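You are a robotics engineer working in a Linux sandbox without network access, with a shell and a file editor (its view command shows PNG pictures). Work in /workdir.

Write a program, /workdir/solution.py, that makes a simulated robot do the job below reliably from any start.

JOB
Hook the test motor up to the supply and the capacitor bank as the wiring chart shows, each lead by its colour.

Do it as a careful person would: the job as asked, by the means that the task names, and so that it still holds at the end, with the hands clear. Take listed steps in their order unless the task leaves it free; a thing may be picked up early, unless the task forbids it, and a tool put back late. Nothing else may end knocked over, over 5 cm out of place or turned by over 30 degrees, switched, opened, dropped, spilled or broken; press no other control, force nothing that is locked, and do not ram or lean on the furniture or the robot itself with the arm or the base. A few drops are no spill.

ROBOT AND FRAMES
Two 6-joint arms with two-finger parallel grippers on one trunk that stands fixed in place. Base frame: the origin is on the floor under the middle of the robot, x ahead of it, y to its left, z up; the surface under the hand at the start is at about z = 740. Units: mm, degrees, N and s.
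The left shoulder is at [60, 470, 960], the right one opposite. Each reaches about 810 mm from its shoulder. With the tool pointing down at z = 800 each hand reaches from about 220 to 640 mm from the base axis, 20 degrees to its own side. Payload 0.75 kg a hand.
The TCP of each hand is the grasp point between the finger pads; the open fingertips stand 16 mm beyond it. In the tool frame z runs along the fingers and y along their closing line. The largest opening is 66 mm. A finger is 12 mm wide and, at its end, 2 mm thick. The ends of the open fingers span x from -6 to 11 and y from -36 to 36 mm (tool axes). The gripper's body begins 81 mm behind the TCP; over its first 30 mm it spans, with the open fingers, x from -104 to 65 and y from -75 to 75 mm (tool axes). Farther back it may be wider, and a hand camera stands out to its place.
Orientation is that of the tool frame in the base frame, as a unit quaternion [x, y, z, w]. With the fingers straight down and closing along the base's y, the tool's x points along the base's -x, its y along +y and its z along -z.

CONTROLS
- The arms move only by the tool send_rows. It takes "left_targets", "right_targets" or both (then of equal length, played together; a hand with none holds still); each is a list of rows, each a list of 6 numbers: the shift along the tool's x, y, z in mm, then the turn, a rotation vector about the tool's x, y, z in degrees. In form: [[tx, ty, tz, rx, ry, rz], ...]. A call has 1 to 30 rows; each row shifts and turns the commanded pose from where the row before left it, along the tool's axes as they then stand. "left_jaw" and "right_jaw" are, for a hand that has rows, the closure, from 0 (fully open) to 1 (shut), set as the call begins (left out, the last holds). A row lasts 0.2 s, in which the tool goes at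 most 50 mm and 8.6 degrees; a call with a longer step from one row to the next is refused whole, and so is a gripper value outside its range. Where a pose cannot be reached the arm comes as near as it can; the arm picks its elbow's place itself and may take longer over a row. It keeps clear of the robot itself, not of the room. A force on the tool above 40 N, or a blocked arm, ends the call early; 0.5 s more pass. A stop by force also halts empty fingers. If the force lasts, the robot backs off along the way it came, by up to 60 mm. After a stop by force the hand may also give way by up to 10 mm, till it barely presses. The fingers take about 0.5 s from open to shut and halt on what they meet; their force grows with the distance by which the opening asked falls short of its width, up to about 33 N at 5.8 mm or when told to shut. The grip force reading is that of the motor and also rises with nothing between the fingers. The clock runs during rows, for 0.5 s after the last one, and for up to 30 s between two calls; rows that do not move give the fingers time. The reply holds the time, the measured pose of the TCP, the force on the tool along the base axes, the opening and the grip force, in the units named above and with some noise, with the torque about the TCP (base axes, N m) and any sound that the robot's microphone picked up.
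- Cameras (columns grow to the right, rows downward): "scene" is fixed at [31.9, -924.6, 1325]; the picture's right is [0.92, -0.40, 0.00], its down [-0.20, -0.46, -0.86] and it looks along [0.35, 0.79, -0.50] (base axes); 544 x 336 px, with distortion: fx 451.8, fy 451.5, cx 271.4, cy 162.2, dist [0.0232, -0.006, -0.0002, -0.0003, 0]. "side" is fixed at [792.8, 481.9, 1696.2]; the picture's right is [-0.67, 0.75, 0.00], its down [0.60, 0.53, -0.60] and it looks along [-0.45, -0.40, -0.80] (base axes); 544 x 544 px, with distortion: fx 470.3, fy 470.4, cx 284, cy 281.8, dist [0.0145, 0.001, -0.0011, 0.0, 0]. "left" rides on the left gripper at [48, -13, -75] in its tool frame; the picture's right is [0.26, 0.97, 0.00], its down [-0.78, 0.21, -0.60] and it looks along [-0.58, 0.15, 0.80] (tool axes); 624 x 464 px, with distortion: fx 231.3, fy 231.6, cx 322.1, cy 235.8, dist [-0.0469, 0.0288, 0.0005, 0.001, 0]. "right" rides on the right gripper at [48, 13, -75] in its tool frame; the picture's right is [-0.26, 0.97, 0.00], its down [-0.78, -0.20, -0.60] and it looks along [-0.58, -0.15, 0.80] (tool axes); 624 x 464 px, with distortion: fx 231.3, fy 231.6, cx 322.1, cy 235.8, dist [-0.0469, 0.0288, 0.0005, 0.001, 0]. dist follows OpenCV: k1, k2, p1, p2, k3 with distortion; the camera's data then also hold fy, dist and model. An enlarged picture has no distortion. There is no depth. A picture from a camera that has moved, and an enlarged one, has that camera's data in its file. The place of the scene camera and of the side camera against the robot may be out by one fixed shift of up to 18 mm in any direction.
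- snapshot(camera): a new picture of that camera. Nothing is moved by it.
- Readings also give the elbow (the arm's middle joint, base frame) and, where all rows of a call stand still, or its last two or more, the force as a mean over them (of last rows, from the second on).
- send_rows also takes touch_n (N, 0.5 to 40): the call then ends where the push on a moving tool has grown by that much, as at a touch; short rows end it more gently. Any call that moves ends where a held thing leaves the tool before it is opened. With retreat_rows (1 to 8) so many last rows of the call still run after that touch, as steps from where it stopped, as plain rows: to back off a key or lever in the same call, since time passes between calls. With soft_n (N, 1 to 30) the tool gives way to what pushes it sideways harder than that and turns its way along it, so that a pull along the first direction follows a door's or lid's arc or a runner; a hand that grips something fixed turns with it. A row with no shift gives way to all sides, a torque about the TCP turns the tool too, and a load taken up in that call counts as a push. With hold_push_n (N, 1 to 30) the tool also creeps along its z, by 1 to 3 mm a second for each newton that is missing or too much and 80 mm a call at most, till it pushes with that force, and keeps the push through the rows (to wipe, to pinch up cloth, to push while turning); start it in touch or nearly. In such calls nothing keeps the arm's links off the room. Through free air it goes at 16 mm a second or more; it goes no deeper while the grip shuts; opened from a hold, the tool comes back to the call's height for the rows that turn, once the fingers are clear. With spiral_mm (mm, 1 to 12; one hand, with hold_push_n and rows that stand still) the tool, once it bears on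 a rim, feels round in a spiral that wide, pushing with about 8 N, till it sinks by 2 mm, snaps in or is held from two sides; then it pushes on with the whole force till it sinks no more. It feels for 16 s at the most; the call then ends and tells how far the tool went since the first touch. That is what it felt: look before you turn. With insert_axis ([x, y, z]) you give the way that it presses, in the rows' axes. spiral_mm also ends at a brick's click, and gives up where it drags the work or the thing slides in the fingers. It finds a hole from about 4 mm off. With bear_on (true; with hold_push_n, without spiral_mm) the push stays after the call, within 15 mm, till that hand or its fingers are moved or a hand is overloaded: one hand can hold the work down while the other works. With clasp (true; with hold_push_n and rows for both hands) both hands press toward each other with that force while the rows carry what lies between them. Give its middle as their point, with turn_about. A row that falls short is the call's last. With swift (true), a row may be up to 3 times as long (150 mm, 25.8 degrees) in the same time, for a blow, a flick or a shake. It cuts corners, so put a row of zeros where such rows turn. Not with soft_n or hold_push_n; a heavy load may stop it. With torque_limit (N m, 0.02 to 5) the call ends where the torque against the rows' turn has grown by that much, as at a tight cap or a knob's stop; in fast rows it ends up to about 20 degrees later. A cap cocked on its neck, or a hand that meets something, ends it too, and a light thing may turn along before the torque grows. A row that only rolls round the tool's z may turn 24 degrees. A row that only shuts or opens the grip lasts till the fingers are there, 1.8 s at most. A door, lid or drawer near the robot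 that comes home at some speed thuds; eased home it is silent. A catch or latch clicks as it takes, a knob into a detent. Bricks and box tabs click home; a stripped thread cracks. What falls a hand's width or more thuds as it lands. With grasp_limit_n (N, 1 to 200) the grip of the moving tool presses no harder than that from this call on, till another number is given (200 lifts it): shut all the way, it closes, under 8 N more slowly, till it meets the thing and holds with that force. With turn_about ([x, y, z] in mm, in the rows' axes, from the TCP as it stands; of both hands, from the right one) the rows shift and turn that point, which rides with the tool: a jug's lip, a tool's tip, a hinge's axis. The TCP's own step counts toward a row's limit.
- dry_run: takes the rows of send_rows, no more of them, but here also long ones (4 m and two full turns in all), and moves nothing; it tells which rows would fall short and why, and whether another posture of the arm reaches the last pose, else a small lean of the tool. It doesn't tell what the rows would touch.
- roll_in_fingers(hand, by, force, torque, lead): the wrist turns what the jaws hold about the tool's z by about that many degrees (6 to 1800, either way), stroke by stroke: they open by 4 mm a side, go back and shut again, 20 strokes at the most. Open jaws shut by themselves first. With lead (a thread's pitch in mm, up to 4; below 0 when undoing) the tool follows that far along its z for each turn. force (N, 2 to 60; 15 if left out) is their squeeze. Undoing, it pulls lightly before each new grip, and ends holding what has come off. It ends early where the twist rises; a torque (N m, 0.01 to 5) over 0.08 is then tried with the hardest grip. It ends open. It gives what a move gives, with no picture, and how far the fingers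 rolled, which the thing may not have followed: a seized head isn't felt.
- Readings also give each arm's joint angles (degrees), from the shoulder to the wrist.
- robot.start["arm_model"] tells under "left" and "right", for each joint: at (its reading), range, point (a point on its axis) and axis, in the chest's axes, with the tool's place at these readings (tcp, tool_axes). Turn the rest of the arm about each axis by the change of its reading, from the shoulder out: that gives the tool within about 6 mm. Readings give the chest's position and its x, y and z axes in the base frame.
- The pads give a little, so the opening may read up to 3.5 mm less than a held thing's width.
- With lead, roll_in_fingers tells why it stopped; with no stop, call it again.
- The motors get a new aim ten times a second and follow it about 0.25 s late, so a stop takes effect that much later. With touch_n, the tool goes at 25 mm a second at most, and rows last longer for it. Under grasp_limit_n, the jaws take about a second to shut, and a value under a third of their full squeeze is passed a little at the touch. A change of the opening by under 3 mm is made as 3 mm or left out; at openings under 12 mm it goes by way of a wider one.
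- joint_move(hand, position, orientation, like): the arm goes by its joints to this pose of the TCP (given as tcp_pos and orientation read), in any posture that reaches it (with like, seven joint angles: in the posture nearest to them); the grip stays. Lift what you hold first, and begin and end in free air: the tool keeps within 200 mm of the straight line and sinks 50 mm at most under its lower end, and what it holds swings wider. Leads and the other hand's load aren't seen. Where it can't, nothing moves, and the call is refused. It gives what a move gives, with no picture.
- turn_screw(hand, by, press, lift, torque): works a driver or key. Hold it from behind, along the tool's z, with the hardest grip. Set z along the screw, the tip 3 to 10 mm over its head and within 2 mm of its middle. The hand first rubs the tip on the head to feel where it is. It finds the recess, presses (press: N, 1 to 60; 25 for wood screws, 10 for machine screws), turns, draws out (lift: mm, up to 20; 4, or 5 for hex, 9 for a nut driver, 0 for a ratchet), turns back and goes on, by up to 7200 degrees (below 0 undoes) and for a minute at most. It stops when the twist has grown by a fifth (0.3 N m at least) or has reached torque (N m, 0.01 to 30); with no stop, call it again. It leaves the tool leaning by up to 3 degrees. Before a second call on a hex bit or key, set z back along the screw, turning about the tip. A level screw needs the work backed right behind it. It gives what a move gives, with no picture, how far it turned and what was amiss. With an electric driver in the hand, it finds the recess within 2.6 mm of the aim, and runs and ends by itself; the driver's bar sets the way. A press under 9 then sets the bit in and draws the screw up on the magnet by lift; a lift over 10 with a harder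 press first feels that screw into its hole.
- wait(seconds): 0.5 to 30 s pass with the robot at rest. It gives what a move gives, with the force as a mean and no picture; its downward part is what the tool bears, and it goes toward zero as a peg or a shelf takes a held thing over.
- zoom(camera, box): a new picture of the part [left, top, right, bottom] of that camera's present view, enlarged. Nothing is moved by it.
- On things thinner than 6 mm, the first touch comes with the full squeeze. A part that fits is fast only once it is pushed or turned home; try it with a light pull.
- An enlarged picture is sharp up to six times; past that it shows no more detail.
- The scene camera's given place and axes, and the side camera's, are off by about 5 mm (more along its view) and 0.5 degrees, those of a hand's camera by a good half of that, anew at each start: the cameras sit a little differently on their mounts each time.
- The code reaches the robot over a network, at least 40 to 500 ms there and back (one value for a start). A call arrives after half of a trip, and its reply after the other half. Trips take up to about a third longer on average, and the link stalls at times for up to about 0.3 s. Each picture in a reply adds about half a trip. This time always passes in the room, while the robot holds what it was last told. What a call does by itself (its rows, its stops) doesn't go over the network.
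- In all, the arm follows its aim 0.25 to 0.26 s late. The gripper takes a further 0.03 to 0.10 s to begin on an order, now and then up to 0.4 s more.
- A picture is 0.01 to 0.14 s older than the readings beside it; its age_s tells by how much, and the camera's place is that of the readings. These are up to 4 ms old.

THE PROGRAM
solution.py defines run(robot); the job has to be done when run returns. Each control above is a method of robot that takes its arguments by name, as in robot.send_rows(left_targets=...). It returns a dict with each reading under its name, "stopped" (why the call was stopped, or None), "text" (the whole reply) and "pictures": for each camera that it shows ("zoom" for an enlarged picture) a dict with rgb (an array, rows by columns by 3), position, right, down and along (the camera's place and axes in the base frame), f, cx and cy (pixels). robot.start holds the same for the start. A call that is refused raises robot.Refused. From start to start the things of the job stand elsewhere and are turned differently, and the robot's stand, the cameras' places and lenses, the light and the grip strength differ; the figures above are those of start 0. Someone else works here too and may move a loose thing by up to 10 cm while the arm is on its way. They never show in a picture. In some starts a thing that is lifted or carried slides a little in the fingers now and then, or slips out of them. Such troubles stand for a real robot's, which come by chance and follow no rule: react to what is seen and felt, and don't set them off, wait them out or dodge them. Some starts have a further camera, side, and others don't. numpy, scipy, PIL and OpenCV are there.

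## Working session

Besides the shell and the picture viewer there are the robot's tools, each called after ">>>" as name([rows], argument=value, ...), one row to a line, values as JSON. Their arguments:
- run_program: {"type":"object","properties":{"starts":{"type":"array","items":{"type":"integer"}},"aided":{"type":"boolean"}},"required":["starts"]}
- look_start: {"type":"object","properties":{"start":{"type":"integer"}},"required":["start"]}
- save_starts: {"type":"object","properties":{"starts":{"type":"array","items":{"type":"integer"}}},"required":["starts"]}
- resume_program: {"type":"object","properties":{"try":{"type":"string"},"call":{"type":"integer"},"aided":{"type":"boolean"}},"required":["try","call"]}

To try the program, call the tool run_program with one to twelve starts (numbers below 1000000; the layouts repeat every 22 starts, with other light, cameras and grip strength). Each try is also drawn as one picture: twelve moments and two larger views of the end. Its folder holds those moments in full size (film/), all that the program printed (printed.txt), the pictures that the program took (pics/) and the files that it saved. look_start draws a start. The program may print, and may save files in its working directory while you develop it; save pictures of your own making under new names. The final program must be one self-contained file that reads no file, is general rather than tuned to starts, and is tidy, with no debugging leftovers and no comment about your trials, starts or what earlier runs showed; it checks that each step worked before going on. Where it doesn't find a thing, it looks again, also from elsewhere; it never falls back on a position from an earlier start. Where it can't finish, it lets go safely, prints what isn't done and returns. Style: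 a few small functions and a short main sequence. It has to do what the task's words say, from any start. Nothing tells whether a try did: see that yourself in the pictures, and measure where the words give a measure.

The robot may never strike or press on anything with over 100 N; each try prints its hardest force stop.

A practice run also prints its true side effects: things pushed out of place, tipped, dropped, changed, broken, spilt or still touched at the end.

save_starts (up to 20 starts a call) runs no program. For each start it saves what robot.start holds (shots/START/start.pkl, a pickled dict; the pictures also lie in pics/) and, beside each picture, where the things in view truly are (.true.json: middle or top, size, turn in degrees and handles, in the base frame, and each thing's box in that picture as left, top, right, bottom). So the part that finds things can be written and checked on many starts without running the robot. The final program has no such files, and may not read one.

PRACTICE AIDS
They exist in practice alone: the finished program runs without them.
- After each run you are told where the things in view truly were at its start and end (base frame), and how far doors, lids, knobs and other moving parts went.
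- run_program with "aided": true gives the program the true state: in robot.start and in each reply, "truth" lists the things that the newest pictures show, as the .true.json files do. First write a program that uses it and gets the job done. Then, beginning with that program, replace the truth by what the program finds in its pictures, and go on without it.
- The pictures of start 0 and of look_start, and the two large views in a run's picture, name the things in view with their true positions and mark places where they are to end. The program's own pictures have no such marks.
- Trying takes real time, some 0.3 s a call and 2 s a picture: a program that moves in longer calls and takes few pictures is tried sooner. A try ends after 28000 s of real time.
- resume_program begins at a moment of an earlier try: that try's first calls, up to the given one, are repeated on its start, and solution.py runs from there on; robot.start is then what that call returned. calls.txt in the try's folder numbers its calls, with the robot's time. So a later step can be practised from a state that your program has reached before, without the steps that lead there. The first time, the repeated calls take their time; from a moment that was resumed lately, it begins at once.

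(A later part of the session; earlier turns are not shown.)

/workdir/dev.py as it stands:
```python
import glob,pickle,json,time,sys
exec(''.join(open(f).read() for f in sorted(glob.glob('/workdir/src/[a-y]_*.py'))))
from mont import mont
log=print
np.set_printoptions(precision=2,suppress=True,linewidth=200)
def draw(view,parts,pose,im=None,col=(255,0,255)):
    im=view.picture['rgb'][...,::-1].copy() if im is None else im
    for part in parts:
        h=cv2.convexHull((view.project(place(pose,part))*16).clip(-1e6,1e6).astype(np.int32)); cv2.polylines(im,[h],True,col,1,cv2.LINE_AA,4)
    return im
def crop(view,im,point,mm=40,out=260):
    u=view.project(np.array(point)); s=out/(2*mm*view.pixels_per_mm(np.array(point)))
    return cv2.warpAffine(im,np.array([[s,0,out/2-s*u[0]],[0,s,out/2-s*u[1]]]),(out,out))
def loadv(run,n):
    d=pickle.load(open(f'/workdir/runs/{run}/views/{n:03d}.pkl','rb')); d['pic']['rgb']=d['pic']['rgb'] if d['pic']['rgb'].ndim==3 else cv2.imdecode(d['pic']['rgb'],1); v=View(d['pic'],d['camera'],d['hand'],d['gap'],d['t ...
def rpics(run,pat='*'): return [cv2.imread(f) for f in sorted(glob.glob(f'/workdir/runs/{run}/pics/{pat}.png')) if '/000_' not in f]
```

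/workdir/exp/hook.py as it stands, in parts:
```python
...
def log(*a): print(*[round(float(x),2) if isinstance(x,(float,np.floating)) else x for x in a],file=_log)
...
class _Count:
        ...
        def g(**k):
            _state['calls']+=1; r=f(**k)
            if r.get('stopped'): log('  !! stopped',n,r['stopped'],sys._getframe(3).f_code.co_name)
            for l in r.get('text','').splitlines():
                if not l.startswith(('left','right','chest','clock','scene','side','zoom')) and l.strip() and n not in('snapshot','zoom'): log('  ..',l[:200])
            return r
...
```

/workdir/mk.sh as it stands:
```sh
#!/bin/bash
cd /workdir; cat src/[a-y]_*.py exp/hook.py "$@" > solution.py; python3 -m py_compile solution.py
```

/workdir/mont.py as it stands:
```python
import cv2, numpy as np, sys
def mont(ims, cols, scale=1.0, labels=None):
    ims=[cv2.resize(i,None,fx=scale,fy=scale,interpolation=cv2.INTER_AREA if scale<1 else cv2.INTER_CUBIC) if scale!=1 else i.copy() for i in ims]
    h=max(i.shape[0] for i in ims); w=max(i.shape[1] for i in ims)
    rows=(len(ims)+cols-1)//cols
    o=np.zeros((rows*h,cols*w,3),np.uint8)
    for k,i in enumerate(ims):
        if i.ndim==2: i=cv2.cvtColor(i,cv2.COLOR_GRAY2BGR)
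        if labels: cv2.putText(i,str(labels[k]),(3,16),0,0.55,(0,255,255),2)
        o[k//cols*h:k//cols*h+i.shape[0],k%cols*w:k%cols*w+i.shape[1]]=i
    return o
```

```bash
cd /workdir; cat > brief.sh <<'E'
#!/bin/bash
grep -v "^  over\|^  enter\|^  press\|^  unload\|^  aim\|^  down\|^  sight\|^    lying\|^  \.\.\|^  carry\|^  held\|^  hover [0-9]* \[" /workdir/runs/${1/_/_start}/log.txt | sed 's/array//g; s/  */ /g; s/\[ /[/g; s/\. /  /g; s/\.,/,/g; s/\.\]/]/g; s/CHECKPOINT/CP/; s/(the readings.*//; s/the force on the tool passed its limit/force/' | cut -c1-150
E
chmod +x brief.sh; ./brief.sh 016_35; grep "sight\|dropped" runs/016_start35/log.txt | paste -s
```

```text
[510  208  788  0  0  0] [0  0  0  0  0  0  0  0  0  0  0  0] [0  0  0  0  0  0  0  0  0  0  0  0]
CP red ['230 V', 'U1'] call 33 clock 83.7 view 12
 plugs [(([193, 195, -47]), 20, 5), (([211, 151, -46]), 20, 5)]
 plan 230 V -30.37 left (28, -8, 0, 0) [13.4 64.5 46.3 -16.8 44.8 -145  ] True
 hover 28 None
 setback the plug is not where it was
CP red ['230 V', 'U1'] call 66 clock 146.3 view 29
 plugs [(([194, 195, -48]), 20, 5), (([210, 150, -47]), 20, 4)]
 plan 230 V -31.26 left (28, -8, 0, 0) [13.4 64.4 46.7 -16.7 44.5 -145.2] True
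 hover 46 None
 setback the plug is not where it was
CP red ['230 V', 'U1'] call 100 clock 207.1 view 47
 plugs [(([196, 196, -50]), 20, 4), (([213, 151, -50]), 20, 5)]
 plan 230 V -29.59 left (28, 0, -12, 0) [11.2 61.6 53.2 -8.8 35.6 -139.7] True
 hover 63 None
 setback the plug is not where it was
CP blue ['N', 'U2'] call 133 clock 268.5 view 64
 plugs [(([-17, 358, -44]), 39, 2)]
 plan N -1.45 left (35, 0, 0, 0) [-3  30.8 123.1 80.8 -20.1 130.8] True
 hover 83 None
 setback the plug is not where it was
CP blue ['N', 'U2'] call 178 clock 356.9 view 84
 plugs [(([-49, 370, -43]), 40, 2), (([-19, 335, -47]), 40, 0)]
 plan N -6.25 left (20, 0, 0, 0) [-3.8 30.8 114.8 146.3 -21.4 66.4] True
 lay [10  440  -41.5] 60.0 [-15  37.5 98.8 153  -32.2 66.6] -5.96
CP blue ['N', 'U2'] call 263 clock 510.8 view 100
 plugs [(([4, 441, -38]), 59, 1), (([-70, 410, -19]), 137, 4)]
 plan N -1.7 left (35, 0, 0, 0) [-7.6 43  87.9 152.6 -74.9 142.7] True
 hover 109 None
 setback the plug is not where it was
CP blue ['N', 'U2'] call 287 clock 548.2 view 110
 plugs [(([6, 447, -36]), 60, 3), (([-71, 415, -21]), 134, 0)]
 plan N -1.67 left (35, 0, 0, 0) [-7.8 42.4 89.5 150.9 -72.8 140.9] True
 setback the plug does not show between the fingers
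 lay [-165  440  -41.5] 150.0 [-16.5 37.7 105.8 152.7 -65  151.5] -7.98
CP white ['TEMP', 'TH'] call 360 clock 682.9 view 127
 plugs [(([5, -480, -22]), -13, -5), (([6, -480, -24]), -14, -11), (([7, -481, -25]), -14, -9), (([11, -483, -34]), -13, -3)]
 plan TH -31.41 right (35, 0, 0, 180) [34.2 34.6 107  -63.9 28.5 103.4] False
 hover 186 None
 setback the plug is not where it was
CP white ['TEMP', 'TH'] call 453 clock 834.6 view 187
 plugs [(([6, -513, -23]), -11, -6), (([13, -471, -27]), -13, 6)]
 plan TH -31.35 right (35, 0, 0, 180) [34.4 36.1 104.7 -62.8 28.2 101.1] False
 hover 218 None
 setback the plug is not where it was
CP white ['TEMP', 'TH'] call 502 clock 912.3 view 219
 plugs [(([-6, -453, -28]), -11, -1)]
 plan TH -29.97 right (35, 0, 0, 180) [37.7 35.4 106.6 -64.5 28.6 104.6] False
 hover 230 None
 setback the plug is not where it was
CP black ['COM', 'Z1'] call 527 clock 951.3 view 231
 plugs [(([180, -586, -47]), 7, 2), (([175, -543, -45]), 7, 3)]
 plan COM -15.61 right (35, 8, 0, 0) [6.7 52.5 74.5 15.4 18.9 158.4] True
 hover 244 None
 setback the plug is not where it was
CP black ['COM', 'Z1'] call 552 clock 985.3 view 245
 plugs [(([186, -548, -43]), 8, -8), (([188, -591, -45]), 4, 3)]
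 plan COM -15.59 right (35, -8, 0, 0) [14.2 54.5 69.5 159.6 -23.2 30.2] True
 hover 258 None
 setback the plug is not where it was
CP black ['COM', 'Z1'] call 579 clock 1021.2 view 259
 plugs [(([255, -585, -42]), 6, 3), (([245, -535, -41]), 4, 1)]
 setback the plug is out of reach
CP green ['EARTH', 'PE'] call 609 clock 1056.2 view 278
 plugs [(([168, 77, -50]), 30, 7), (([188, 33, -36]), 31, -7), (([162, 67, -28]), 35, -10)]
 setback the plug is out of reach
CP green ['EARTH', 'PE'] call 643 clock 1126.2 view 293
 plugs [(([167, 76, -48]), 31, 4), (([161, 68, -31]), 35, -9), (([187, 33, -36]), 30, -5)]
 setback the plug is out of reach
CP green ['EARTH', 'PE'] call 673 clock 1198.0 view 306
 plugs [(([168, 78, -51]), 29, 10), (([191, 36, -44]), 31, 2), (([164, 72, -39]), 32, -5)]
 setback the plug is out of reach
CP yellow ['20 uF', 'Z2'] call 702 clock 1269.0 view 318
 plugs [(([72, -540, -22]), -39, -9), (([72, -539, -29]), -39, -16)]
 plan 20 uF -5.21 right (35, 0, 0, 0) [26.9 43.8 86.9 131.8 -44.7 100  ] True
 setback the fingers are 0.0 mm apart
CP yellow ['20 uF', 'Z2'] call 763 clock 1375.5 view 349
 plugs [(([72, -540, -23]), -39, -8), (([71, -539, -31]), -39, -11)]
 plan 20 uF -5.21 right (35, 0, 0, 0) [27.1 44.7 87.1 130.9 -43.9 101.2] True
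 !! stopped send_rows stopped in row 4 (right hand): force at 40 N 
 setback stopped in row 4 (right hand): force at 40 N 
 lay [150  -440  -41.5] 0.0 [26.6 55.1 67.8 148  -28.9 51  ] -12.82
CP yellow ['20 uF', 'Z2'] call 867 clock 1556.4 view 390
 plugs [(([141, -441, -45]), 0, -16), (([66, -464, -47]), -36, 5), (([66, -464, -47]), -36, 3), (([65, -463, -47]), -36, 1), (([65, -463, -47]), -37, 
 plan 20 uF -5.22 right (35, 0, 0, 0) [34.8 51.2 77.3 134.1 -49.2 101.7] True
 hover 412 None
 setback the plug is not where it was
  sight left 3 6 5	  sight left 4 5 3	  sight left 5 6 4	  sight left 6 4 4	  sight left 7 6 4	  sight left 8 5 4	  sight left 9 6 5	  sight left 10 6 4	  sight right 11 6 5
```

```bash
cd /workdir && ./brief.sh 016_22 | head -150; python3 - <<'E'
from dev import *
ims=[loadv('016_start35',n).picture['rgb'][...,::-1] for n in (2,3)]
cv2.imwrite('v/a.png',mont(ims,2))
E
```

```text
[346.7 -46.5 789.4 0  0  0.1] [-0.1 0  -0  -1.3 3.2 -0.7 2  -0.8 0.2 -0.2 0  0  ] [-0.9 -0.4 -0.5 3.4 2  -1.8 0.3 -1.5 -1.2 -0.3 0.1 0  ]
CP red ['230 V', 'U1'] call 49 clock 103.7 view 19
 plugs [(([52, 413, -43]), -13, 1), (([43, 368, -43]), -8, 1), (([44, 368, -43]), -8, 1), (([52, 413, -43]), -13, 1), (([43, 368, -43]), -8, 1)]
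 plan 230 V -7.55 left (35, 0, 12, 0) [28.2 23.1 144.6 45.1 -30.2 146.2] True
 seated 230 V
CP red ['U1'] call 94 clock 170.4 view 31
 plugs [(([140, 331, -46]), 10, 0)]
 plan U1 -1.48 left (35, 0, 0, 0) [34.3 33.6 116.2 99.2 -26.8 120.3] True
 seated U1
CP blue ['N', 'U2'] call 141 clock 234.7 view 47
 plugs [(([70, 414, -39]), 89, -3), (([26, 409, -36]), 90, -1)]
 plan N -3.57 left (28, 0, 0, 0) [34.1 30.9 114.5 152.7 -57.8 145.2] True
 seated N
CP blue ['U2'] call 212 clock 343.1 view 77
 plugs [(([64, 404, -36]), 89, -9), (([65, 403, -32]), 88, -1)]
 plan U2 -5.53 left (28, 0, 0, 0) [31.8 34.5 106.2 152.7 -61  140.5] True
 seated U2
CP white ['TEMP', 'TH'] call 312 clock 493.0 view 91
 plugs [(([194, -289, -37]), 10, 0), (([189, -249, -38]), 16, 1)]
 plan TH -19.71 right (35, 0, -12, 0) [27.6 35.1 111.6 88.6 -17.8 91.6] True
 seated TH
CP white ['TEMP'] call 382 clock 595.3 view 119
 plugs [(([187, -259, -39]), -33, -1), (([184, -260, -29]), -29, -15)]
 plan TEMP -64.37 right (35, 0, 15, 180) [30.4 36.6 109.2 98.3 -26.9 -40.1] False
 lay [150  -220  -41.5] -59.9 [40.6 47.8 84.2 136.8 -64.1 -55.3] -29.61
 !! stopped send_rows stopped in row 4 (right hand): force at 40 N 
 setback stopped in row 4 (right hand): force at 40 N 
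 lay [150  -220  -41.5] -59.9 [40.6 47.8 84.2 136.8 -64.1 -55.3] -28.48
 !! stopped send_rows stopped in row 5 (right hand): force at 40 N 
 setback in recovery stopped in row 5 (right hand): force at 40 N 
CP white ['TEMP'] call 426 clock 659.7 view 134
 plugs [(([165, -222, -33]), -46, -18), (([165, -223, -27]), -49, 10)]
 plan TEMP -23.88 right (35, 0, 12, 0) [31.3 36.6 98  150.5 -37  104  ] True
 lay [80  -275  -41.5] -119.9 [31.7 49.7 80  160.2 -84.8 159.3] -27.45
CP white ['TEMP'] call 544 clock 833.7 view 157
 plugs [(([94, -259, -44]), -90, -1), (([93, -259, -31]), -90, 1)]
 plan TEMP -12.57 right (35, 0, -12, 0) [35.6 51.4 77.4 154.3 -84.8 131.6] True
 seated TEMP
CP black ['COM', 'Z1'] call 596 clock 907.9 view 170
 plugs [(([137, -130, -39]), -66, -2), (([123, -154, -38]), -66, -17), (([135, -130, -30]), -65, -4)]
 plan COM -18.45 right (35, 8, 0, 0) [42.4 44.1 84  -25.9 53.7 -65.1] True
 setback the fingers are 17.0 mm apart
 lay [80  -330  -41.5] -89.9 [31.5 39.8 101.7 -37  61.4 -35.8] -5.24
CP black ['COM', 'Z1'] call 670 clock 991.8 view 211
 plugs [(([83, -286, -43]), -86, -1), (([83, -283, -38]), -87, -10), (([158, -110, -36]), -57, -3)]
 plan COM -14.57 right (28, 0, 0, 0) [34.3 39.2 99.8 148.3 -61.7 139.5] True
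 hover 224 None
 setback the plug is not where it was
CP black ['COM', 'Z1'] call 699 clock 1030.7 view 225
 plugs [(([83, -284, -42]), -86, -1), (([83, -283, -34]), -87, 17)]
 plan COM -16.28 right (28, 0, -12, 0) [32.2 43.9 89.7 156  -74  126.6] True
 hover 237 None
 setback the plug is not where it was
CP green ['EARTH', 'PE'] call 724 clock 1056.2 view 238
 plugs [(([112, 272, -42]), -20, 0), (([99, 229, -44]), -20, 0)]
 plan EARTH -19.71 left (28, 8, 0, 0) [36.9 31.4 115.2 124.9 -16.9 78.5] True
 setback the plug does not show between the fingers
 lay [150  440  -41.5] 30.1 [20.3 31.1 115.8 124  -28.6 102  ] -16.31
CP green ['EARTH', 'PE'] call 828 clock 1218.9 view 257
 plugs [(([107, 409, -40]), -32, -1)]
 plan EARTH -12.89 left (35, 0, 0, 0) [8.3 25.8 133.4 131.5 14.7 28.9] True
 lay [150  275  -41.5] -59.9 [19.8 36  108.9 74.5 19.5 74.1] -12.73
CP green ['EARTH', 'PE'] call 948 clock 1387.2 view 280
 plugs [(([111, 196, -43]), -33, 0)]
 plan EARTH -27.8 left (28, 0, -12, 0) [34.9 35.5 106.9 49.9 10  139.9] True
 seated EARTH
CP green ['PE'] call 994 clock 1449.2 view 294
 plugs [(([150, 278, -37]), -47, -1)]
 plan PE -22.07 left (28, 0, 0, 0) [24.3 33.7 108.2 43.2 12.6 119.6] True
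 lay [-60  440  -41.5] 90.1 [38.5 23.2 134.2 -29.9 42.1 -24.3] -19.78
CP green ['PE'] call 1100 clock 1599.0 view 314
 plugs [(([-78, 422, -45]), -173, 2)]
 plan PE -20.25 left (35, 0, 0, 0) [13.6 31  122.2 14.5 57.5 11.1] True
 lay [10  440  -41.5] 90.1 [34.3 32  118.4 -33.4 53.2 -28.6] -20.2
CP green ['PE'] call 1219 clock 1737.0 view 335
 plugs [(([5, 432, -43]), 149, -4)]
 plan PE -24.07 left (35, 0, 0, 0) [20.6 39.2 102  -5  70.2 -6.2] True
 lay [-60  440  -41.5] 90.1 [41.7 27.1 130.9 -31.6 48.8 -20.1] -19.5
CP green ['PE'] call 1335 clock 1872.5 view 352
 plugs [(([-63, 434, -41]), 142, -1)]
 plan PE -24.45 left (35, 0, 0, 0) [26.6 31.9 118.3 -6  61.1 -5.6] True
 seated PE
CP yellow ['20 uF', 'Z2'] call 1396 clock 1955.6 view 367
 plugs [(([115, -110, -40]), -47, -9), (([114, -109, -39]), -46, -9), (([101, -103, -16]), -46, -12)]
 plan 20 uF -44.79 right (-20, 0, 15, 0) [29.8 42.7 89.4 30.5 42.7 -128.9] False
 lay [80  -275  -41.5] -119.9 [15.8 26.9 122.4 36.8 20.1 -79.7] -17.19
CP yellow ['20 uF', 'Z2'] call 1462 clock 2048.4 view 400
 plugs [(([82, -261, -40]), -95, 1), (([82, -261, -39]), -95, 0), (([80, -260, -32]), -96, 7)]
 plan 20 uF -14.45 right (35, 0, -12, 0) [35.1 49.3 79  -22.6 82.9 -44.3] True
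 setback the fingers are 16.5 mm apart
 lay [150  -385  -41.5] -89.9 [21.3 44.9 90.5 -40  62.4 -46  ] -9.24
CP yellow ['20 uF', 'Z2'] call 1499 clock 2093.4 view 414
 plugs [(([132, -291, -41]), -81, 0), (([130, -290, -35]), -79, -9), (([129, -291, -30]), -79, -8), (([130, -291, -33]), -79, -9)]
 plan 20 uF -13.88 right (35, 0, 0, 0) [33.4 45.9 88.2 -38.3 64.8 -44.7] True
 seated 20 uF
CP yellow ['Z2'] call 1546 clock 2151.3 view 430
 plugs []
 setback no plug in sight
CP yellow ['Z2'] call 1640 clock 2250.0 view 493
 plugs []
 setback no plug in sight
CP yellow ['Z2'] call 1726 clock 2347.1 view 548
 plugs []
 setback no plug in sight
```

View /workdir/v/a.png

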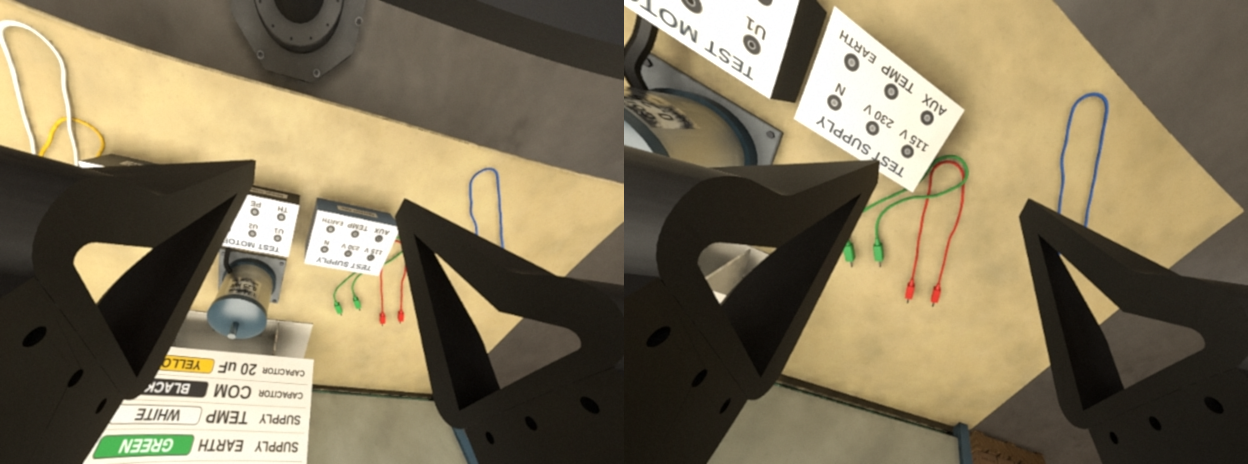

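```bash
cd /workdir && f() { awk "/call $2 /{p=1} /call $3 /{p=0} p" runs/016_start$1/log.txt | grep -v "^    lying\|^  \.\." | sed 's/  */ /g; s/\[ /[/g' | cut -c1-110; }; f 22 212 312 | tail -n +3; f 22 994 1100 | tail -n +3
```

```text
 plan U2 -5.53 left (28, 0, 0, 0) [31.8 34.5 106.2 152.7 -61. 140.5] True
 hover 80 [-3.8 -0.2 0.1 0.2 -2.2 -0.8]
 hover 81 [-4.7 0.2 0. -0.1 -7.5 -1.1]
 down [-2. 0.9 3.7 -0. 0.1 0.1] -4.17 [-0.9 -0.8 7.8]
 held 82 [2.1 0.5 -2.4 0.4 -7. -0.1] [0.9 0.8 0.8] 11.9
 carry [31.9 27.8 109.6 151.9 -60.2 140.7] [77.6 54.1 68.6 117.2 -66. -67.2] 0
 held 83 [0.3 0. -0.3 -0.4 -5.6 -0.6] [0.8 0.2 1. ] 11.9
 aim 84 [-0. 0.6 -0.4] [0.5 -0.1 0.4] 5 1.0
 held 85 [0.4 -0.1 -0.3 -0.2 -2.8 -0.3] [0.9 0.3 1. ] 11.9
 aim 86 [-0. 0.3 -0.3] [0.3 -0. 0.3] 5 1.0
 over 0 [-0.6 -0.2 -3.8 0. -0.1 0.1] [-0.3 2.1 -1.9]
 enter 0.5 [-0.9 -1.5 -1.4 0.3 -0.1 0. ] [-1.9 7.6 2.4]
 enter 4 [-1.2 -1.8 -0.8 0.3 -0.3 0.1] [-1. 1.3 5.9]
 enter 6.5 [-1.2 -2. -0.7 0.4 -0.7 0.1] [-1.9 2.3 11.6]
 over 1.8 [2.9 3.4 -0.6 -1.1 0.4 -0.1] [3.8 -7. -0.2]
 enter 0.5 [3.2 1.4 -0.3 -0.5 0.5 0. ] [0.4 3.3 4.7]
 enter 4 [2.5 -2.7 -0.5 0.4 -0.5 0.4] [-1.5 4.8 7.1]
 enter 6.5 [2.4 -2.9 -0.4 0.4 -0.6 0.5] [-2.9 9.5 13.1]
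 over -1.8 [-6. 6.1 -0.5 -0.5 0.4 -1.1] [-1.5 4.5 0.5]
 enter 0.5 [-7.2 3.9 -0.2 -0.9 -0.5 -0.1] [-2.5 9.9 8.3]
 enter 4 [-7.5 1.6 -0.2 -0.5 -0.5 0.1] [-1.1 6.9 11.3]
 enter 6.5 [-7.3 0.4 0.1 0.3 -0.4 -0.2] [-0.7 5.6 16.9]
 over 3.6 [8. 1.1 -0. -1.2 0.1 0.8] [7.4 -8.2 2.2]
 enter 0.5 [8.4 0.6 0.1 -0.8 0.1 0.5] [-0.5 8.4 9.2]
 enter 4 [7.6 -3.2 0.1 -0. -0.2 0.5] [-3.3 11.5 13.6]
 enter 6.5 [7.3 -4.8 0.3 0.3 -0.5 0.7] [-3.6 8.1 18.1]
 over -3.6 [-17.1 8.9 -0.9 0.3 0.3 -2. ] [0.4 0.3 1.3]
 enter 0.5 [-15.6 7.6 0.1 -1.2 -0.9 -0.6] [0.6 5.8 10.2]
 enter 4 [-15.4 6.5 0.3 -1. -0.8 -0.6] [0.6 10.6 14.3]
 enter 6.5 [-14.9 4.6 0.4 -0.2 -0.7 -0.6] [4.2 6.3 18.7]
 held 87 [-0.1 0.1 -0.8 -0.8 -11. 0.2] [0.9 0.3 1. ] 11.9
 aim 88 [0.2 0.5 -0.3] [0.5 -0.1 0.3] 5 1.0
 held 89 [0.8 -0.2 -0.2 0.2 -1.3 -0.3] [0.9 0.6 1. ] 11.9
 aim 90 [-0.1 -0. -0.3] [0.4 -0. 0.2] 6 1.0
 over 0 [0. 0.2 -3.1 0. -0.1 0. ] [1.1 -3.6 -4.2]
 enter 0.5 [-0.4 -2.9 -4.7 0.9 0.1 -0.1] [-1.7 5. 0.3]
 enter 4 [-1.6 0.7 0.9 0. -0.3 0.1] [0.5 -1.6 3.7]
 enter 6.5 [-2.7 0.9 3.1 -0.1 -0.3 0. ] [-2.3 7.7 4.8]
 over 1.8 [10.1 -1.8 -1. -0.1 0.5 0.3] [0.2 -0.4 -2. ]
 enter 0.5 [3.2 -2.2 -1. 0.4 0.2 0.3] [-1.8 5.7 1.9]
 enter 4 [3. -2. -0.3 0.2 -0.2 0.2] [-3.9 8.3 5.3]
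 enter 6.5 [2.4 -2.5 -0.1 0.2 -0.7 0.5] [-4.4 1.7 13.6]
 over -1.8 [-1.3 0.9 -1.1 -0.3 0.1 -0.1] [1.3 -2.9 -0.4]
 enter 0.5 [-2.6 1.2 1.6 -0.5 -0.5 0.2] [-0.3 3.1 4.1]
 enter 4 [-2.7 1. 3.2 -0.3 -0.1 0.1] [-1. 4.1 5.2]
 enter 6.5 [-2.5 0.9 6.7 -0.3 -0.1 -0. ] [-2. 7.6 6.6]
 press 10 [-2.4 1.1 7. -0.3 -0. -0.1] [-1.2 1. 12.4] 
 press 17 [-2. 0.9 7.6 0. -0.1 -0.1] [2.5 -9.5 17.6] 
 press 23 [-2. 0.7 8.4 -0.6 -0. 0.2] [0.7 2.2 21.4] 
 press 27 [-2. 0.3 9.3 -0.4 0. 0.4] [-0. -1.1 27.7] 
 press 30 [-1.8 0.3 9.8 -0.3 -0.1 0.2] [-0.1 2.7 27.6] 
 press 32 [-0.3 1. 15. -0.3 0.1 -0.3] [2.2 -2.6 28.5] heard: snap
 unload [-1. 0.5 14. -0.6 -0.3 0.4] [1.3 -2. -0.6]
 seated U2
 plan PE -22.07 left (28, 0, 0, 0) [24.3 33.7 108.2 43.2 12.6 119.6] True
 hover 303 [-1.4 0.8 -0.4 0.2 2.6 10.2]
 hover 304 [-2.7 1.2 -0.2 -0.5 -0.5 9.3]
 down [-0.7 1. 4.8 0. 0.3 0.2] -4.58 [-1. -1. 4.7]
 held 305 [2.4 0.3 -2.4 0.8 -1. -1.5] [0.6 1. 0.8] 11.9
 carry [24.5 28.4 111. 47.9 11.8 114.3] [83.1 54.2 72.8 -68.8 63.9 120.7] 0
 held 306 [2. 0.1 0.1 -0.6 3.5 0.6] [0.7 0.5 0.9] 11.9
 aim 307 [0.3 -0.2 -0.2] [0.5 -0.2 0.4] 5 1.0
 held 308 [0.6 0.2 -0. -0.9 0.1 1.7] [0.6 0.8 0.8] 11.9
 aim 309 [0.6 -0.7 -0.1] [0.4 -0.1 0.2] 5 1.0
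 over 0 [0.4 -0.4 -2.6 -0.1 -0.4 0.2] [-0.6 7.3 2.3]
 enter 0.5 [0.4 -0.4 -1. 0. -0.2 0.2] [-1. 7.3 2.6]
 enter 4 [0.4 -1.3 -0.4 -0.3 -0.2 -0. ] [-3.7 11.7 8.1]
 enter 6.5 [-0.1 -1.8 -0.2 -0.1 -0.7 0.4] [-5.4 3.6 14.7]
 over 1.8 [2. 2.9 -0.6 -0.5 0.4 -0.5] [0.1 2.4 -0.7]
 enter 0.5 [1.4 0.8 1.1 -0.5 -0.1 0.1] [-0.3 5.6 3.6]
 enter 4 [1.1 -0.1 2.6 -0.4 -0. -0. ] [-1.1 9.2 6. ]
 enter 6.5 [1. -0.2 4.1 -0.2 -0.2 -0.1] [-2. 4.4 8.1]
 press 10 [1.3 0.2 7.6 0.6 -0.3 -0. ] [1.6 -2.3 7.1] 
 press 17 [1.4 0.3 7.8 0.7 -0.3 -0. ] [0.9 -5.2 8.2] 
 press 23 [1.4 0.2 8.1 0.6 -0.2 0. ] [2.4 -4.6 8.6] 
 press 27 [1.6 0.2 8.2 0.6 -0.2 0.1] [2.5 -4.4 9.6] 
 press 30 [1.6 0.3 8.2 0.6 -0.2 0.1] [2. -3.8 10.5] 
 press 32 [1.6 0.3 8.3 0.6 -0.2 0.1] [0.9 -4.3 9.9] 
 press 34 [1.6 0.3 8.3 0.6 -0.2 0.1] [1.3 -4.4 9.1] 
 press 35 [1.6 0.3 8.4 0.6 -0.2 0.1] [1.6 -3.7 9.5] 
 press 36 [1.6 0.3 8.4 0.6 -0.2 0.1] [0.9 -4. 9.6] 
 press 36.5 [1.6 0.3 8.4 0.6 -0.2 0.1] [1.4 -4. 10. ] 
 press 37 [1.6 0.3 8.5 0.5 -0.2 0.1] [1.2 -4.5 10.4] 
 unload [1.2 0.8 8.3 -0. 0.7 -0.4] [0.3 -1.2 0.7]
 held 310 [0.6 0. 0.1 -0.9 3.4 -0. ] [0.7 0.8 0.7] 11.9
 aim 311 [0.3 -0.3 -0.3] [0.4 -0.1 0.4] 4 1.0
 held 312 [0.2 0. -0. -0.7 0.8 0.5] [0.7 0.8 0.8] 11.9
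 aim 313 [0.7 -0.7 -0.2] [0.4 -0.1 0.3] 5 1.0
 over 0 [0.3 0. -0.7 0.1 -0.2 0. ] [0.6 -9. -3.1]
 enter 0.5 [0.4 0.3 -0.6 -0.3 -0.1 0.3] [-1.6 4.2 2.4]
 enter 4 [0.4 -0.2 -0.5 -0.2 -0. 0.3] [-2.2 8.2 5.7]
 enter 6.5 [-0.9 -2.7 -0.3 0.2 -0.3 0.4] [-3.6 10.4 11.6]
 over 1.8 [2.9 1.5 1.1 -0.5 0.2 0.1] [1.5 -9.3 -2.8]
 enter 0.5 [2.4 1.6 1.1 -0.4 0.2 0. ] [-0.8 5. 1.9]
 enter 4 [1.9 0.6 1. -0.4 -0. -0.2] [-3.1 10.7 6. ]
 enter 6.5 [1.6 0.1 1. -0.3 -0.5 0. ] [-5.4 6.9 11.9]
 over -1.8 [-9.1 0. -3.5 1.6 0.2 -1.1] [-0.4 2.9 -1.2]
 enter 0.5 [-3.6 -0.9 -0.4 0.3 -0.3 0. ] [0.3 1.1 3. ]
 enter 4 [-3.6 -0.9 -0.3 0.2 -0.4 0.1] [0.3 0.1 5.3]
 enter 6.5 [-3.4 -1.1 0. -0.5 -0.5 0. ] [-2.2 10.5 12.1]
 over 3.6 [0.4 2.5 -0.4 0.6 0.3 -0.3] [3.5 -7.9 3. ]
 enter 0.5 [0.6 2.5 -0.4 0.6 0.3 -0.3] [4. -6.7 2. ]
 enter 4 [0.7 2.6 -0.4 0.6 0.3 -0.3] [3.5 -7.4 2.3]
 enter 6.5 [0.7 2.6 -0.3 0.6 0.4 -0.3] [3.2 -5.6 2.4]
 over -3.6 [-3.1 -0.1 -2.8 -0.1 0.2 -0.1] [-1. 7.5 2.5]
 enter 0.5 [-3.3 -0. -0.5 -0. -0.1 0.1] [-0.4 -1. 2.3]
 enter 4 [-4.3 -1.4 -0.5 0.1 -0.5 0.3] [-1.9 8.5 7.4]
 enter 6.5 [-4.6 -2.1 -0.1 0.2 -0.6 0.2] [-2.4 8.2 11. ]
 lay [-60. 440. -41.5] 90.1 [38.5 23.2 134.2 -29.9 42.1 -24.3] -19.78
 down [-1.1 -1.1 5.1 0.1 0.4 0.1] -5.0 [-5.2 2.6 10.2]
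```

```bash
cd /workdir && ls runs/016_start22/over | paste -s; cat > ov.py <<'E'
import cv2,glob,sys
from mont import mont
ims=[]; w=420; cols=3
for a in sys.argv[1:]:
    if a.startswith('w='): w=int(a[2:]); continue
    if a.startswith('cols='): cols=int(a[5:]); continue
    if '_' in a: r=a.replace('_','_start'); continue
    fs=sorted(glob.glob(f'runs/{r}/over/*'))
    f=fs[-1] if a=='end' else min(fs,key=lambda f:abs(int(f.split('/')[-1][:4])-int(a)))
    ims.append((f,r))
out=[]
for f,r in ims:
    im=cv2.resize(cv2.imread(f),(w,int(w*.8)),interpolation=cv2.INTER_AREA); cv2.putText(im,r[9:]+':'+f.split('/')[-1][:-4],(3,14),0,.5,(0,255,255),1); out.append(im)
cv2.imwrite('v/a.png',mont(out,cols))
E
python3 ov.py 016_22 211 381 415 543 595 660 1095 1461 end
```

```text
0093_230V.jpg	0140_U1.jpg	0211_N.jpg	0311_U2.jpg	0381_TH.jpg	0415_setback.jpg	0543_TEMP.jpg	0595_TEMP.jpg	0659_setback.jpg	0694_setback.jpg	0719_setback.jpg	0812_setback.jpg	0947_EARTH.jpg	0993_EARTH.jpg	1099_PE.jpg	1218_PE.jpg	1334_PE.jpg	1395_PE.jpg	1461_20uF.jpg	1488_setback.jpg	1545_20uF.jpg	1635_setback.jpg	1721_setback.jpg	1801_setback.jpg	1808_end.jpg
```

View /workdir/v/a.png

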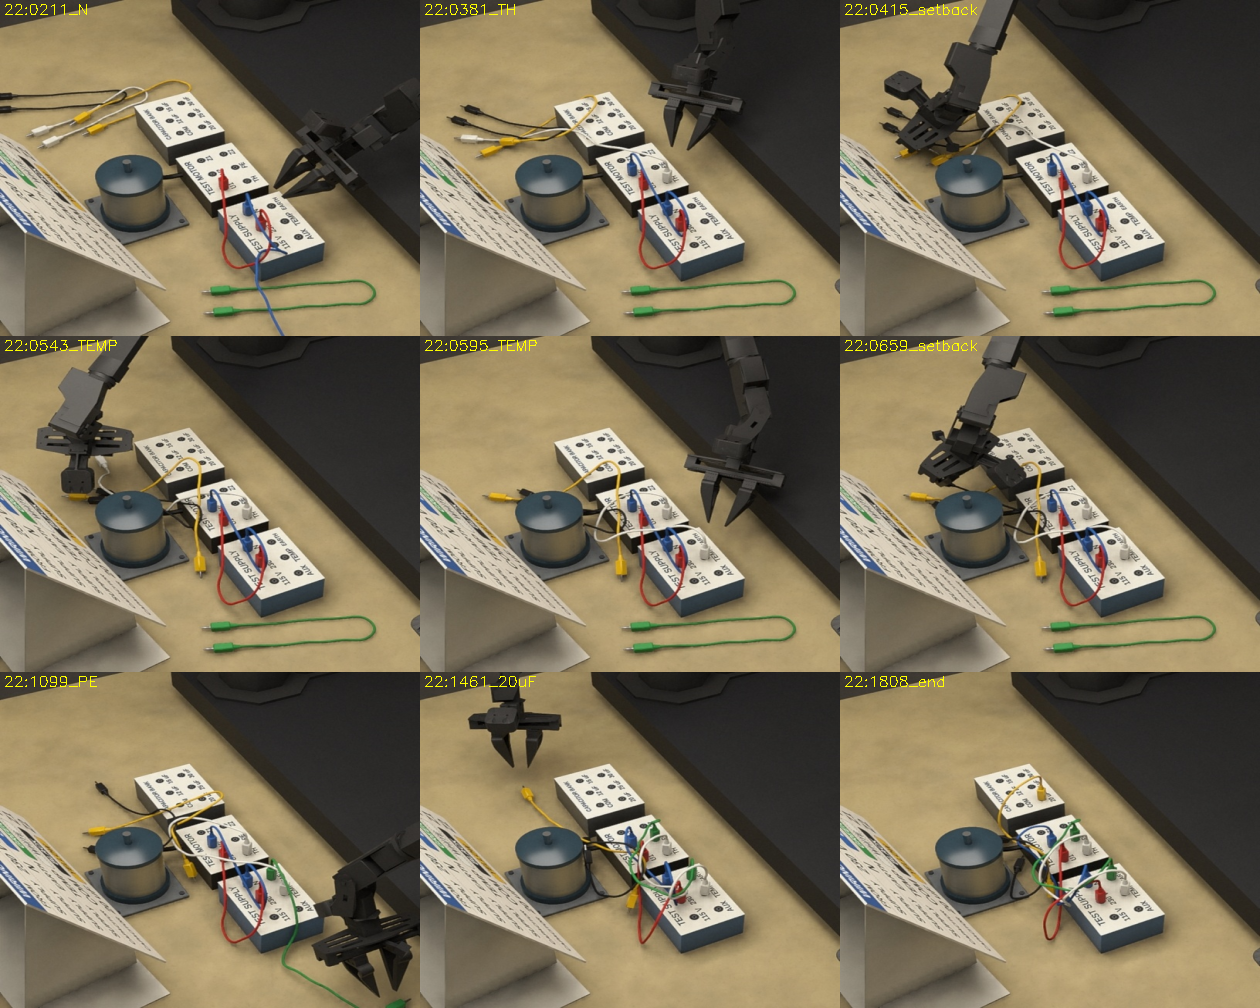

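```bash
cd /workdir && ./brief.sh 016_30 | grep -v "^CP" | cut -c1-120 | head -60; echo; ./brief.sh 016_27 | grep -v "^CP" | cut -c1-120 | head -64
```

```text
[449.3 98.3 788.8 0  0  -0.6] [-0.7 -0.2 0.1 2.3 0.6 -3.9 -2.4 -0.1 5.8 -0.3 0  0.1] [-1.1 -0.3 -0.4 2.5 3  5.6 2.8 -0.7
 plugs [(([182, 349, -43]), 29, 1), (([159, 388, -43]), 29, 0)]
 plan 230 V -5.65 left (35, -8, 0, 0) [9.4 44.6 90.6 126.1 -21.9 78.7] True
 seated 230 V
 plugs [(([162, 388, -42]), 29, 1)]
 plan U1 -1.52 left (35, 0, 0, 0) [6.4 42.5 95.2 119.8 -23.1 89  ] True
 seated U1
 plugs [(([137, 447, -41]), 23, 0), (([120, 490, -41]), 23, 2)]
 plan N -6.59 left (28, 0, 0, 0) [-9.7 37.9 101.3 154  -15.4 38.2] True
 seated N
 plugs [(([132, 399, -46]), 49, -1)]
 plan U2 -1.52 left (35, 0, 0, 0) [9.3 43  95.2 121.1 -35.9 106.9] True
 lay [80  385  -41.5] 89.45 [14  47.4 84.4 139  -63.9 129.2] -9.34
 plugs [(([86, 385, -50]), 76, 2), (([85, 383, -38]), 76, 6)]
 plan U2 -5.8 left (20, 0, 0, 0) [8.5 40.7 91.3 151  -49.5 105.1] True
 seated U2
 plugs [(([177, -190, -39]), -4, -1), (([176, -233, -41]), 0, -8)]
 plan TH -35.49 right (35, 0, 0, 180) [38.4 59.3 59.7 -37.1 35  55.2] False
 lay [150  -440  -41.5] -60.55 [27.5 54.7 69.4 -43.1 58.5 102.9] -11.0
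 plugs [(([195, -181, -37]), 18, 1)]
 plan TH -44.0 right (35, 0, 0, 180) [37.8 66  45.1 -19.9 34.4 23.7] False
 lay [150  -440  -41.5] -60.55 [27.5 54.7 69.4 -43.1 58.5 102.9] -13.01
 !! stopped send_rows stopped in row 4 (right hand): force at 42 N 
 setback stopped in row 4 (right hand): force at 42 N 
 lay [150  -440  -41.5] -60.55 [27.5 54.7 69.4 -43.1 58.5 102.9] -10.54
 !! stopped send_rows stopped in row 3 (right hand): force at 44 N 
 setback in recovery stopped in row 3 (right hand): force at 44 N 
 plugs [(([155, -442, -26]), -85, -6), (([155, -442, -27]), -85, -6)]
 plan TH -17.25 right (28, 0, 12, 0) [25.5 54  64.9 143.8 -68.1 122.6] True
 hover 209 None
 setback the plug is not where it was
 plugs [(([156, -438, -25]), -85, -7)]
 plan TH -17.92 right (35, 0, 12, 0) [27.8 58.1 59  138.8 -75.3 125.4] True
 hover 226 None
 setback the plug is not where it was
 plugs [(([31, -494, -35]), -32, 2), (([54, -457, -36]), -36, -7)]
 plan COM -1.45 right (35, 0, 0, 0) [25.3 29.9 122.7 100.1 -32.4 121.1] True
 hover 238 None
 setback the plug is not where it was
 plugs [(([29, -496, -37]), -32, 3), (([51, -459, -36]), -31, -1)]
 plan COM -1.45 right (35, 0, 0, 0) [28.8 33  115.4 108.5 -34.8 113.9] True
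 hover 259 None
 setback the plug is not where it was
 plugs [(([30, -496, -37]), -33, 2), (([55, -458, -37]), -33, 1)]
 plan COM -1.45 right (35, 0, 0, 0) [28.8 33.8 113.9 110.2 -35.7 113.3] True
 hover 266 None
 setback the plug is not where it was
 plugs [(([46, 316, -44]), 26, 1), (([66, 277, -45]), 27, 1), (([46, 315, -38]), 23, 14)]
 plan EARTH -16.27 left (20, 0, 0, 0) [19.1 34.9 105.2 147.5 -29.8 74.9] True
 seated EARTH
 plugs [(([55, 316, -43]), 39, 0), (([54, 310, -31]), 44, -6)]
 plan PE -12.88 left (20, 0, 0, 0) [15.7 33.4 107.9 145.1 -31.3 84.8] True
 seated PE
 plugs [(([236, -273, -37]), 2, 1)]
 setback the plug is out of reach
 plugs [(([237, -273, -39]), 2, 0)]
 setback the plug is out of reach
 plugs [(([236, -273, -38]), 2, -1)]
 setback the plug is out of reach

[456.7 -50.9 789.3 0  0  -0  ] [-1.3 -0.3 0  3.7 -1.1 -3.5 2.4 1.8 -5  -0.2 -0.2 -0.2] [0.3 -0.1 -0.3 -1.2 -0.8 3.9 0.4 
 plugs [(([181, 335, -42]), -26, 1), (([161, 295, -42]), -27, 0)]
 plan 230 V -5.81 left (35, 0, 0, 0) [22.2 46.6 86.5 11.4 13.9 164.1] True
 lay [-165  275  -41.5] -150.01 [29.8 35.3 111.6 31.2 59.9 36.8] -9.78
 plugs [(([-164, 293, -33]), -105, 8)]
 plan 230 V -4.14 left (28, 0, 0, 0) [28  21.9 134.1 -124.4 -31.2 -127.7] True
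 setback the fingers are 15.6 mm apart
 lay [-165  165  -41.5] -90.01 [48.9 28.8 121.9 -116.9 -19.1 -100.8] -3.99
 plugs [(([-162, 166, -41]), -79, 1)]
 plan 230 V -1.67 left (35, 0, 0, 0) [49  28.4 128.2 -72.5 -17.8 -135.6] True
 seated 230 V
 plugs [(([79, 312, -42]), 26, -1), (([79, 312, -41]), 26, 2)]
 plan U1 -11.03 left (20, -8, 0, 0) [31.3 41.7 90.4 151.5 -36.1 69.7] True
 lay [10  440  -41.5] 89.99 [22.3 37.5 99.2 152.9 -52.4 130.2] -7.93
 plugs [(([1, 436, -42]), 63, -1), (([1, 436, -39]), 63, 3), (([-1, 433, -21]), 64, -4)]
 plan U1 -1.53 left (35, 0, 0, 0) [31.6 33.1 109.8 129  -50.1 132.4] True
 lay [80  440  -41.5] 59.99 [25.8 43.4 93.2 129  -49.8 121.2] -10.25
 !! stopped send_rows stopped in row 3 (left hand): force at 40 N 
 setback stopped in row 3 (left hand): force at 40 N 
 lay [80  440  -41.5] 59.99 [25.8 43.4 93.2 129  -49.8 121.2] -3.25
 plugs [(([75, 436, -39]), 37, -5), (([62, 421, -19]), 39, -6)]
 plan U1 -1.49 left (35, 0, 0, 0) [27.4 33.7 107.8 118.3 -36.6 115.4] True
 hover 123 None
 setback the plug is not where it was
 plugs [(([73, 434, -37]), 37, -10)]
 plan U1 -1.49 left (35, 0, 0, 0) [24.9 36.6 106.9 114.3 -33.5 116.5] True
 setback the fingers are 15.3 mm apart
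 lay [10  440  -41.5] 89.99 [28.1 43.4 93.2 142.1 -64.5 140.9] -2.93
 plugs [(([71, 486, -44]), -11, 1), (([46, 412, -43]), -18, 4)]
 plan N -11.34 left (35, 0, -12, 0) [-2.7 32.7 119.1 97.6 19.9 75.4] True
 seated N
 plugs [(([47, 388, -44]), 49, -2), (([48, 388, -43]), 48, 1)]
 plan U2 -7.84 left (35, -8, 0, 0) [32.8 38.4 105.1 119.2 -39.6 122.3] True
 seated U2
 plugs [(([-34, 159, 6]), 26, 8)]
 plan TEMP -18.14 left (35, 0, 0, 0) [60.2 41.8 84.5 -45.9 59.3 -67.7] True
 hover 197 None
 setback the plug is not where it was
 plugs [(([134, -212, -40]), -25, -1), (([154, -171, -40]), -24, -2)]
 plan TH -12.55 right (20, 0, 0, 0) [29.7 57.3 57.6 161.3 -54.3 60.5] True
 seated TH
 plugs [(([136, -207, -40]), -45, -1), (([136, -207, -37]), -45, 3)]
 plan TEMP -15.69 right (20, 0, 0, 0) [28.6 55.2 62.1 158.7 -58.5 80.7] True
 lay [-125  -220  -41.5] -60.01 [48.2 27.5 120.2 152.7 -42.1 127.3] -19.92
 plugs [(([-132, -221, -41]), -74, 1), (([-132, -221, -36]), -74, 15)]
 plan TEMP -9.16 right (28, 0, 0, 0) [56.3 39.7 106  147.7 -69.1 148.8] True
 seated TEMP
 !! stopped send_rows stopped in row 8 (right hand): force at 40 N 
 setback stopped in row 8 (right hand): force at 40 N 
 !! stopped send_rows stopped in row 5 (right hand): force at 40 N 
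 setback stopped in row 5 (right hand): force at 40 N 
 !! stopped send_rows stopped in row 4 (right hand): force at 40 N 
 setback stopped in row 4 (right hand): force at 40 N 
 !! stopped send_rows stopped in row 4 (right hand): force at 40 N 
 setback stopped in row 4 (right hand): force at 40 N 
 !! stopped send_rows stopped in row 4 (right hand): force at 40 N 
 setback stopped in row 4 (right hand): force at 40 N 
 !! stopped send_rows stopped in row 4 (right hand): force at 40 N 
 setback stopped in row 4 (right hand): force at 40 N 
 !! stopped send_rows stopped in row 3 (right hand): force at 40 N 
 setback stopped in row 3 (right hand): force at 40 N 
 !! stopped send_rows stopped in row 3 (right hand): force at 40 N 
 setback stopped in row 3 (right hand): force at 40 N 
 !! stopped send_rows stopped in row 3 (right hand): force at 40 N 
```

```bash
cd /workdir && ls runs/016_start27/over | paste -s; grep -B9 "stopped in row 3 (left" runs/016_start27/log.txt | head -12 | cut -c1-130;  grep -B4 "stopped in row 4 (right" runs/016_start30/log.txt | head -5 | cut -c1-130; grep -B4 "stopped in row 4 (right" runs/016_start22/log.txt | head -5 | cut -c1-130; python3 - <<'E'
import cv2,glob
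from mont import mont
f=sorted(glob.glob('runs/016_start27/over/*')); g=sorted(glob.glob('runs/016_start30/over/*'))
print([x[-16:] for x in g])
s=[x for x in f if 'setback' in x]; t=[x for x in g if 'setback' in x]
ims=[cv2.resize(cv2.imread(x),(620,500)) for x in (s[1],s[5],t[0],g[-1])]
cv2.imwrite('v/a.png',mont(ims,2))
E
```

```text
0150_230V.jpg	0182_setback.jpg	0284_230V.jpg	0398_U1.jpg	0505_setback.jpg	0563_setback.jpg	0596_setback.jpg	0652_N.jpg	0703_U2.jpg	0752_setback.jpg	0830_TH.jpg	0970_TEMP.jpg	1091_TEMP.jpg	1094_setback.jpg	1101_setback.jpg	1109_setback.jpg	1116_setback.jpg	1124_setback.jpg	1131_setback.jpg	1139_setback.jpg	1146_setback.jpg	1154_setback.jpg
  over 3.6 [ 8.4  1.3  2.9 -0.5  0.7 -0.2] [ 0.1  1.4 -3.2]
  enter 0.5 [ 7.6 -3.   1.   0.1  0.2  0.5] [-1.9  3.3  0.1]
  enter 4 [ 4.4 -3.2 -0.1  0.5 -0.2  0.4] [-3.5  6.3  1.6]
  enter 6.5 [ 3.8 -2.4  2.4  0.1 -0.4  0.1] [-4.8  8.1  3.7]
  over -3.6 [-4.1  0.9 -1.5 -0.  -0.  -0.1] [ 3.4 -7.4 -2.2]
  enter 0.5 [-3.9 -0.8 -1.2  0.3  0.1  0.2] [-0.9  1.7  1.4]
  enter 4 [-4.2 -0.1  2.3  0.2 -0.1 -0.1] [-2.7  5.5  2.6]
  enter 6.5 [-4.6 -0.4  2.4 -0.1 -0.4  0.1] [-4.   7.3  5.8]
  lay [ 80.  440.  -41.5] 59.99 [ 25.8  43.4  93.2 129.  -49.8 121.2] -10.25
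  !! stopped send_rows stopped in row 3 (left hand): the force on the tool passed its limit at 40 N (the readings are from after t
  .. stops so far: 1, the hardest at 40 N
  .. stopped in row 3 (left hand): the force on the tool passed its limit at 40 N (the readings are from after the stop); the comm
    lying white [171] [643.8 -82.9 750.1] 18.31 tilt 0.64 score 1.37 [1.  0.4 0.7] 0.87 0.0
  hover 171 [-1.3 -1.2  2.2  0.   0.6  0. ]
  down [-3.7  1.7 -1.4 -0.4 -0.6  0.1] 3.31 [-12.3  -8.7   8. ]
  lay [ 150.  -440.   -41.5] -60.55 [ 27.5  54.7  69.4 -43.1  58.5 102.9] -13.01
  !! stopped send_rows stopped in row 4 (right hand): the force on the tool passed its limit at 42 N (the readings are from after 
    lying white [133] [ 534.8 -305.5  750.2] -33.43 tilt 0.89 score 1.37 [1.  0.5 0.7] 0.92 0.0
  hover 133 [ 0.   0.6  0.7 -0.2  0.9  0.7]
  down [-1.9  3.7 -1.6 -0.7 -0.4 -0.1] 3.24 [-10.9  -3.4  13.2]
  lay [ 150.  -220.   -41.5] -59.9 [ 40.6  47.8  84.2 136.8 -64.1 -55.3] -29.61
  !! stopped send_rows stopped in row 4 (right hand): the force on the tool passed its limit at 40 N (the readings are from after 
['er/0096_230V.jpg', 'over/0154_U1.jpg', '/over/0199_N.jpg', 'over/0313_U2.jpg', 'over/0371_U2.jpg', 'over/0425_TH.jpg', '0509_setback.jpg', '0574_setback.jpg', '0605_setback.jpg', '0630_setback.jpg', '0667_setback.jpg', '0685_setback.jpg', 'r/0748_EARTH.jpg', 'over/0874_PE.jpg', '0916_setback.jpg', '0960_setback.jpg', '1004_setback.jpg', 'ver/1011_end.jpg']
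```

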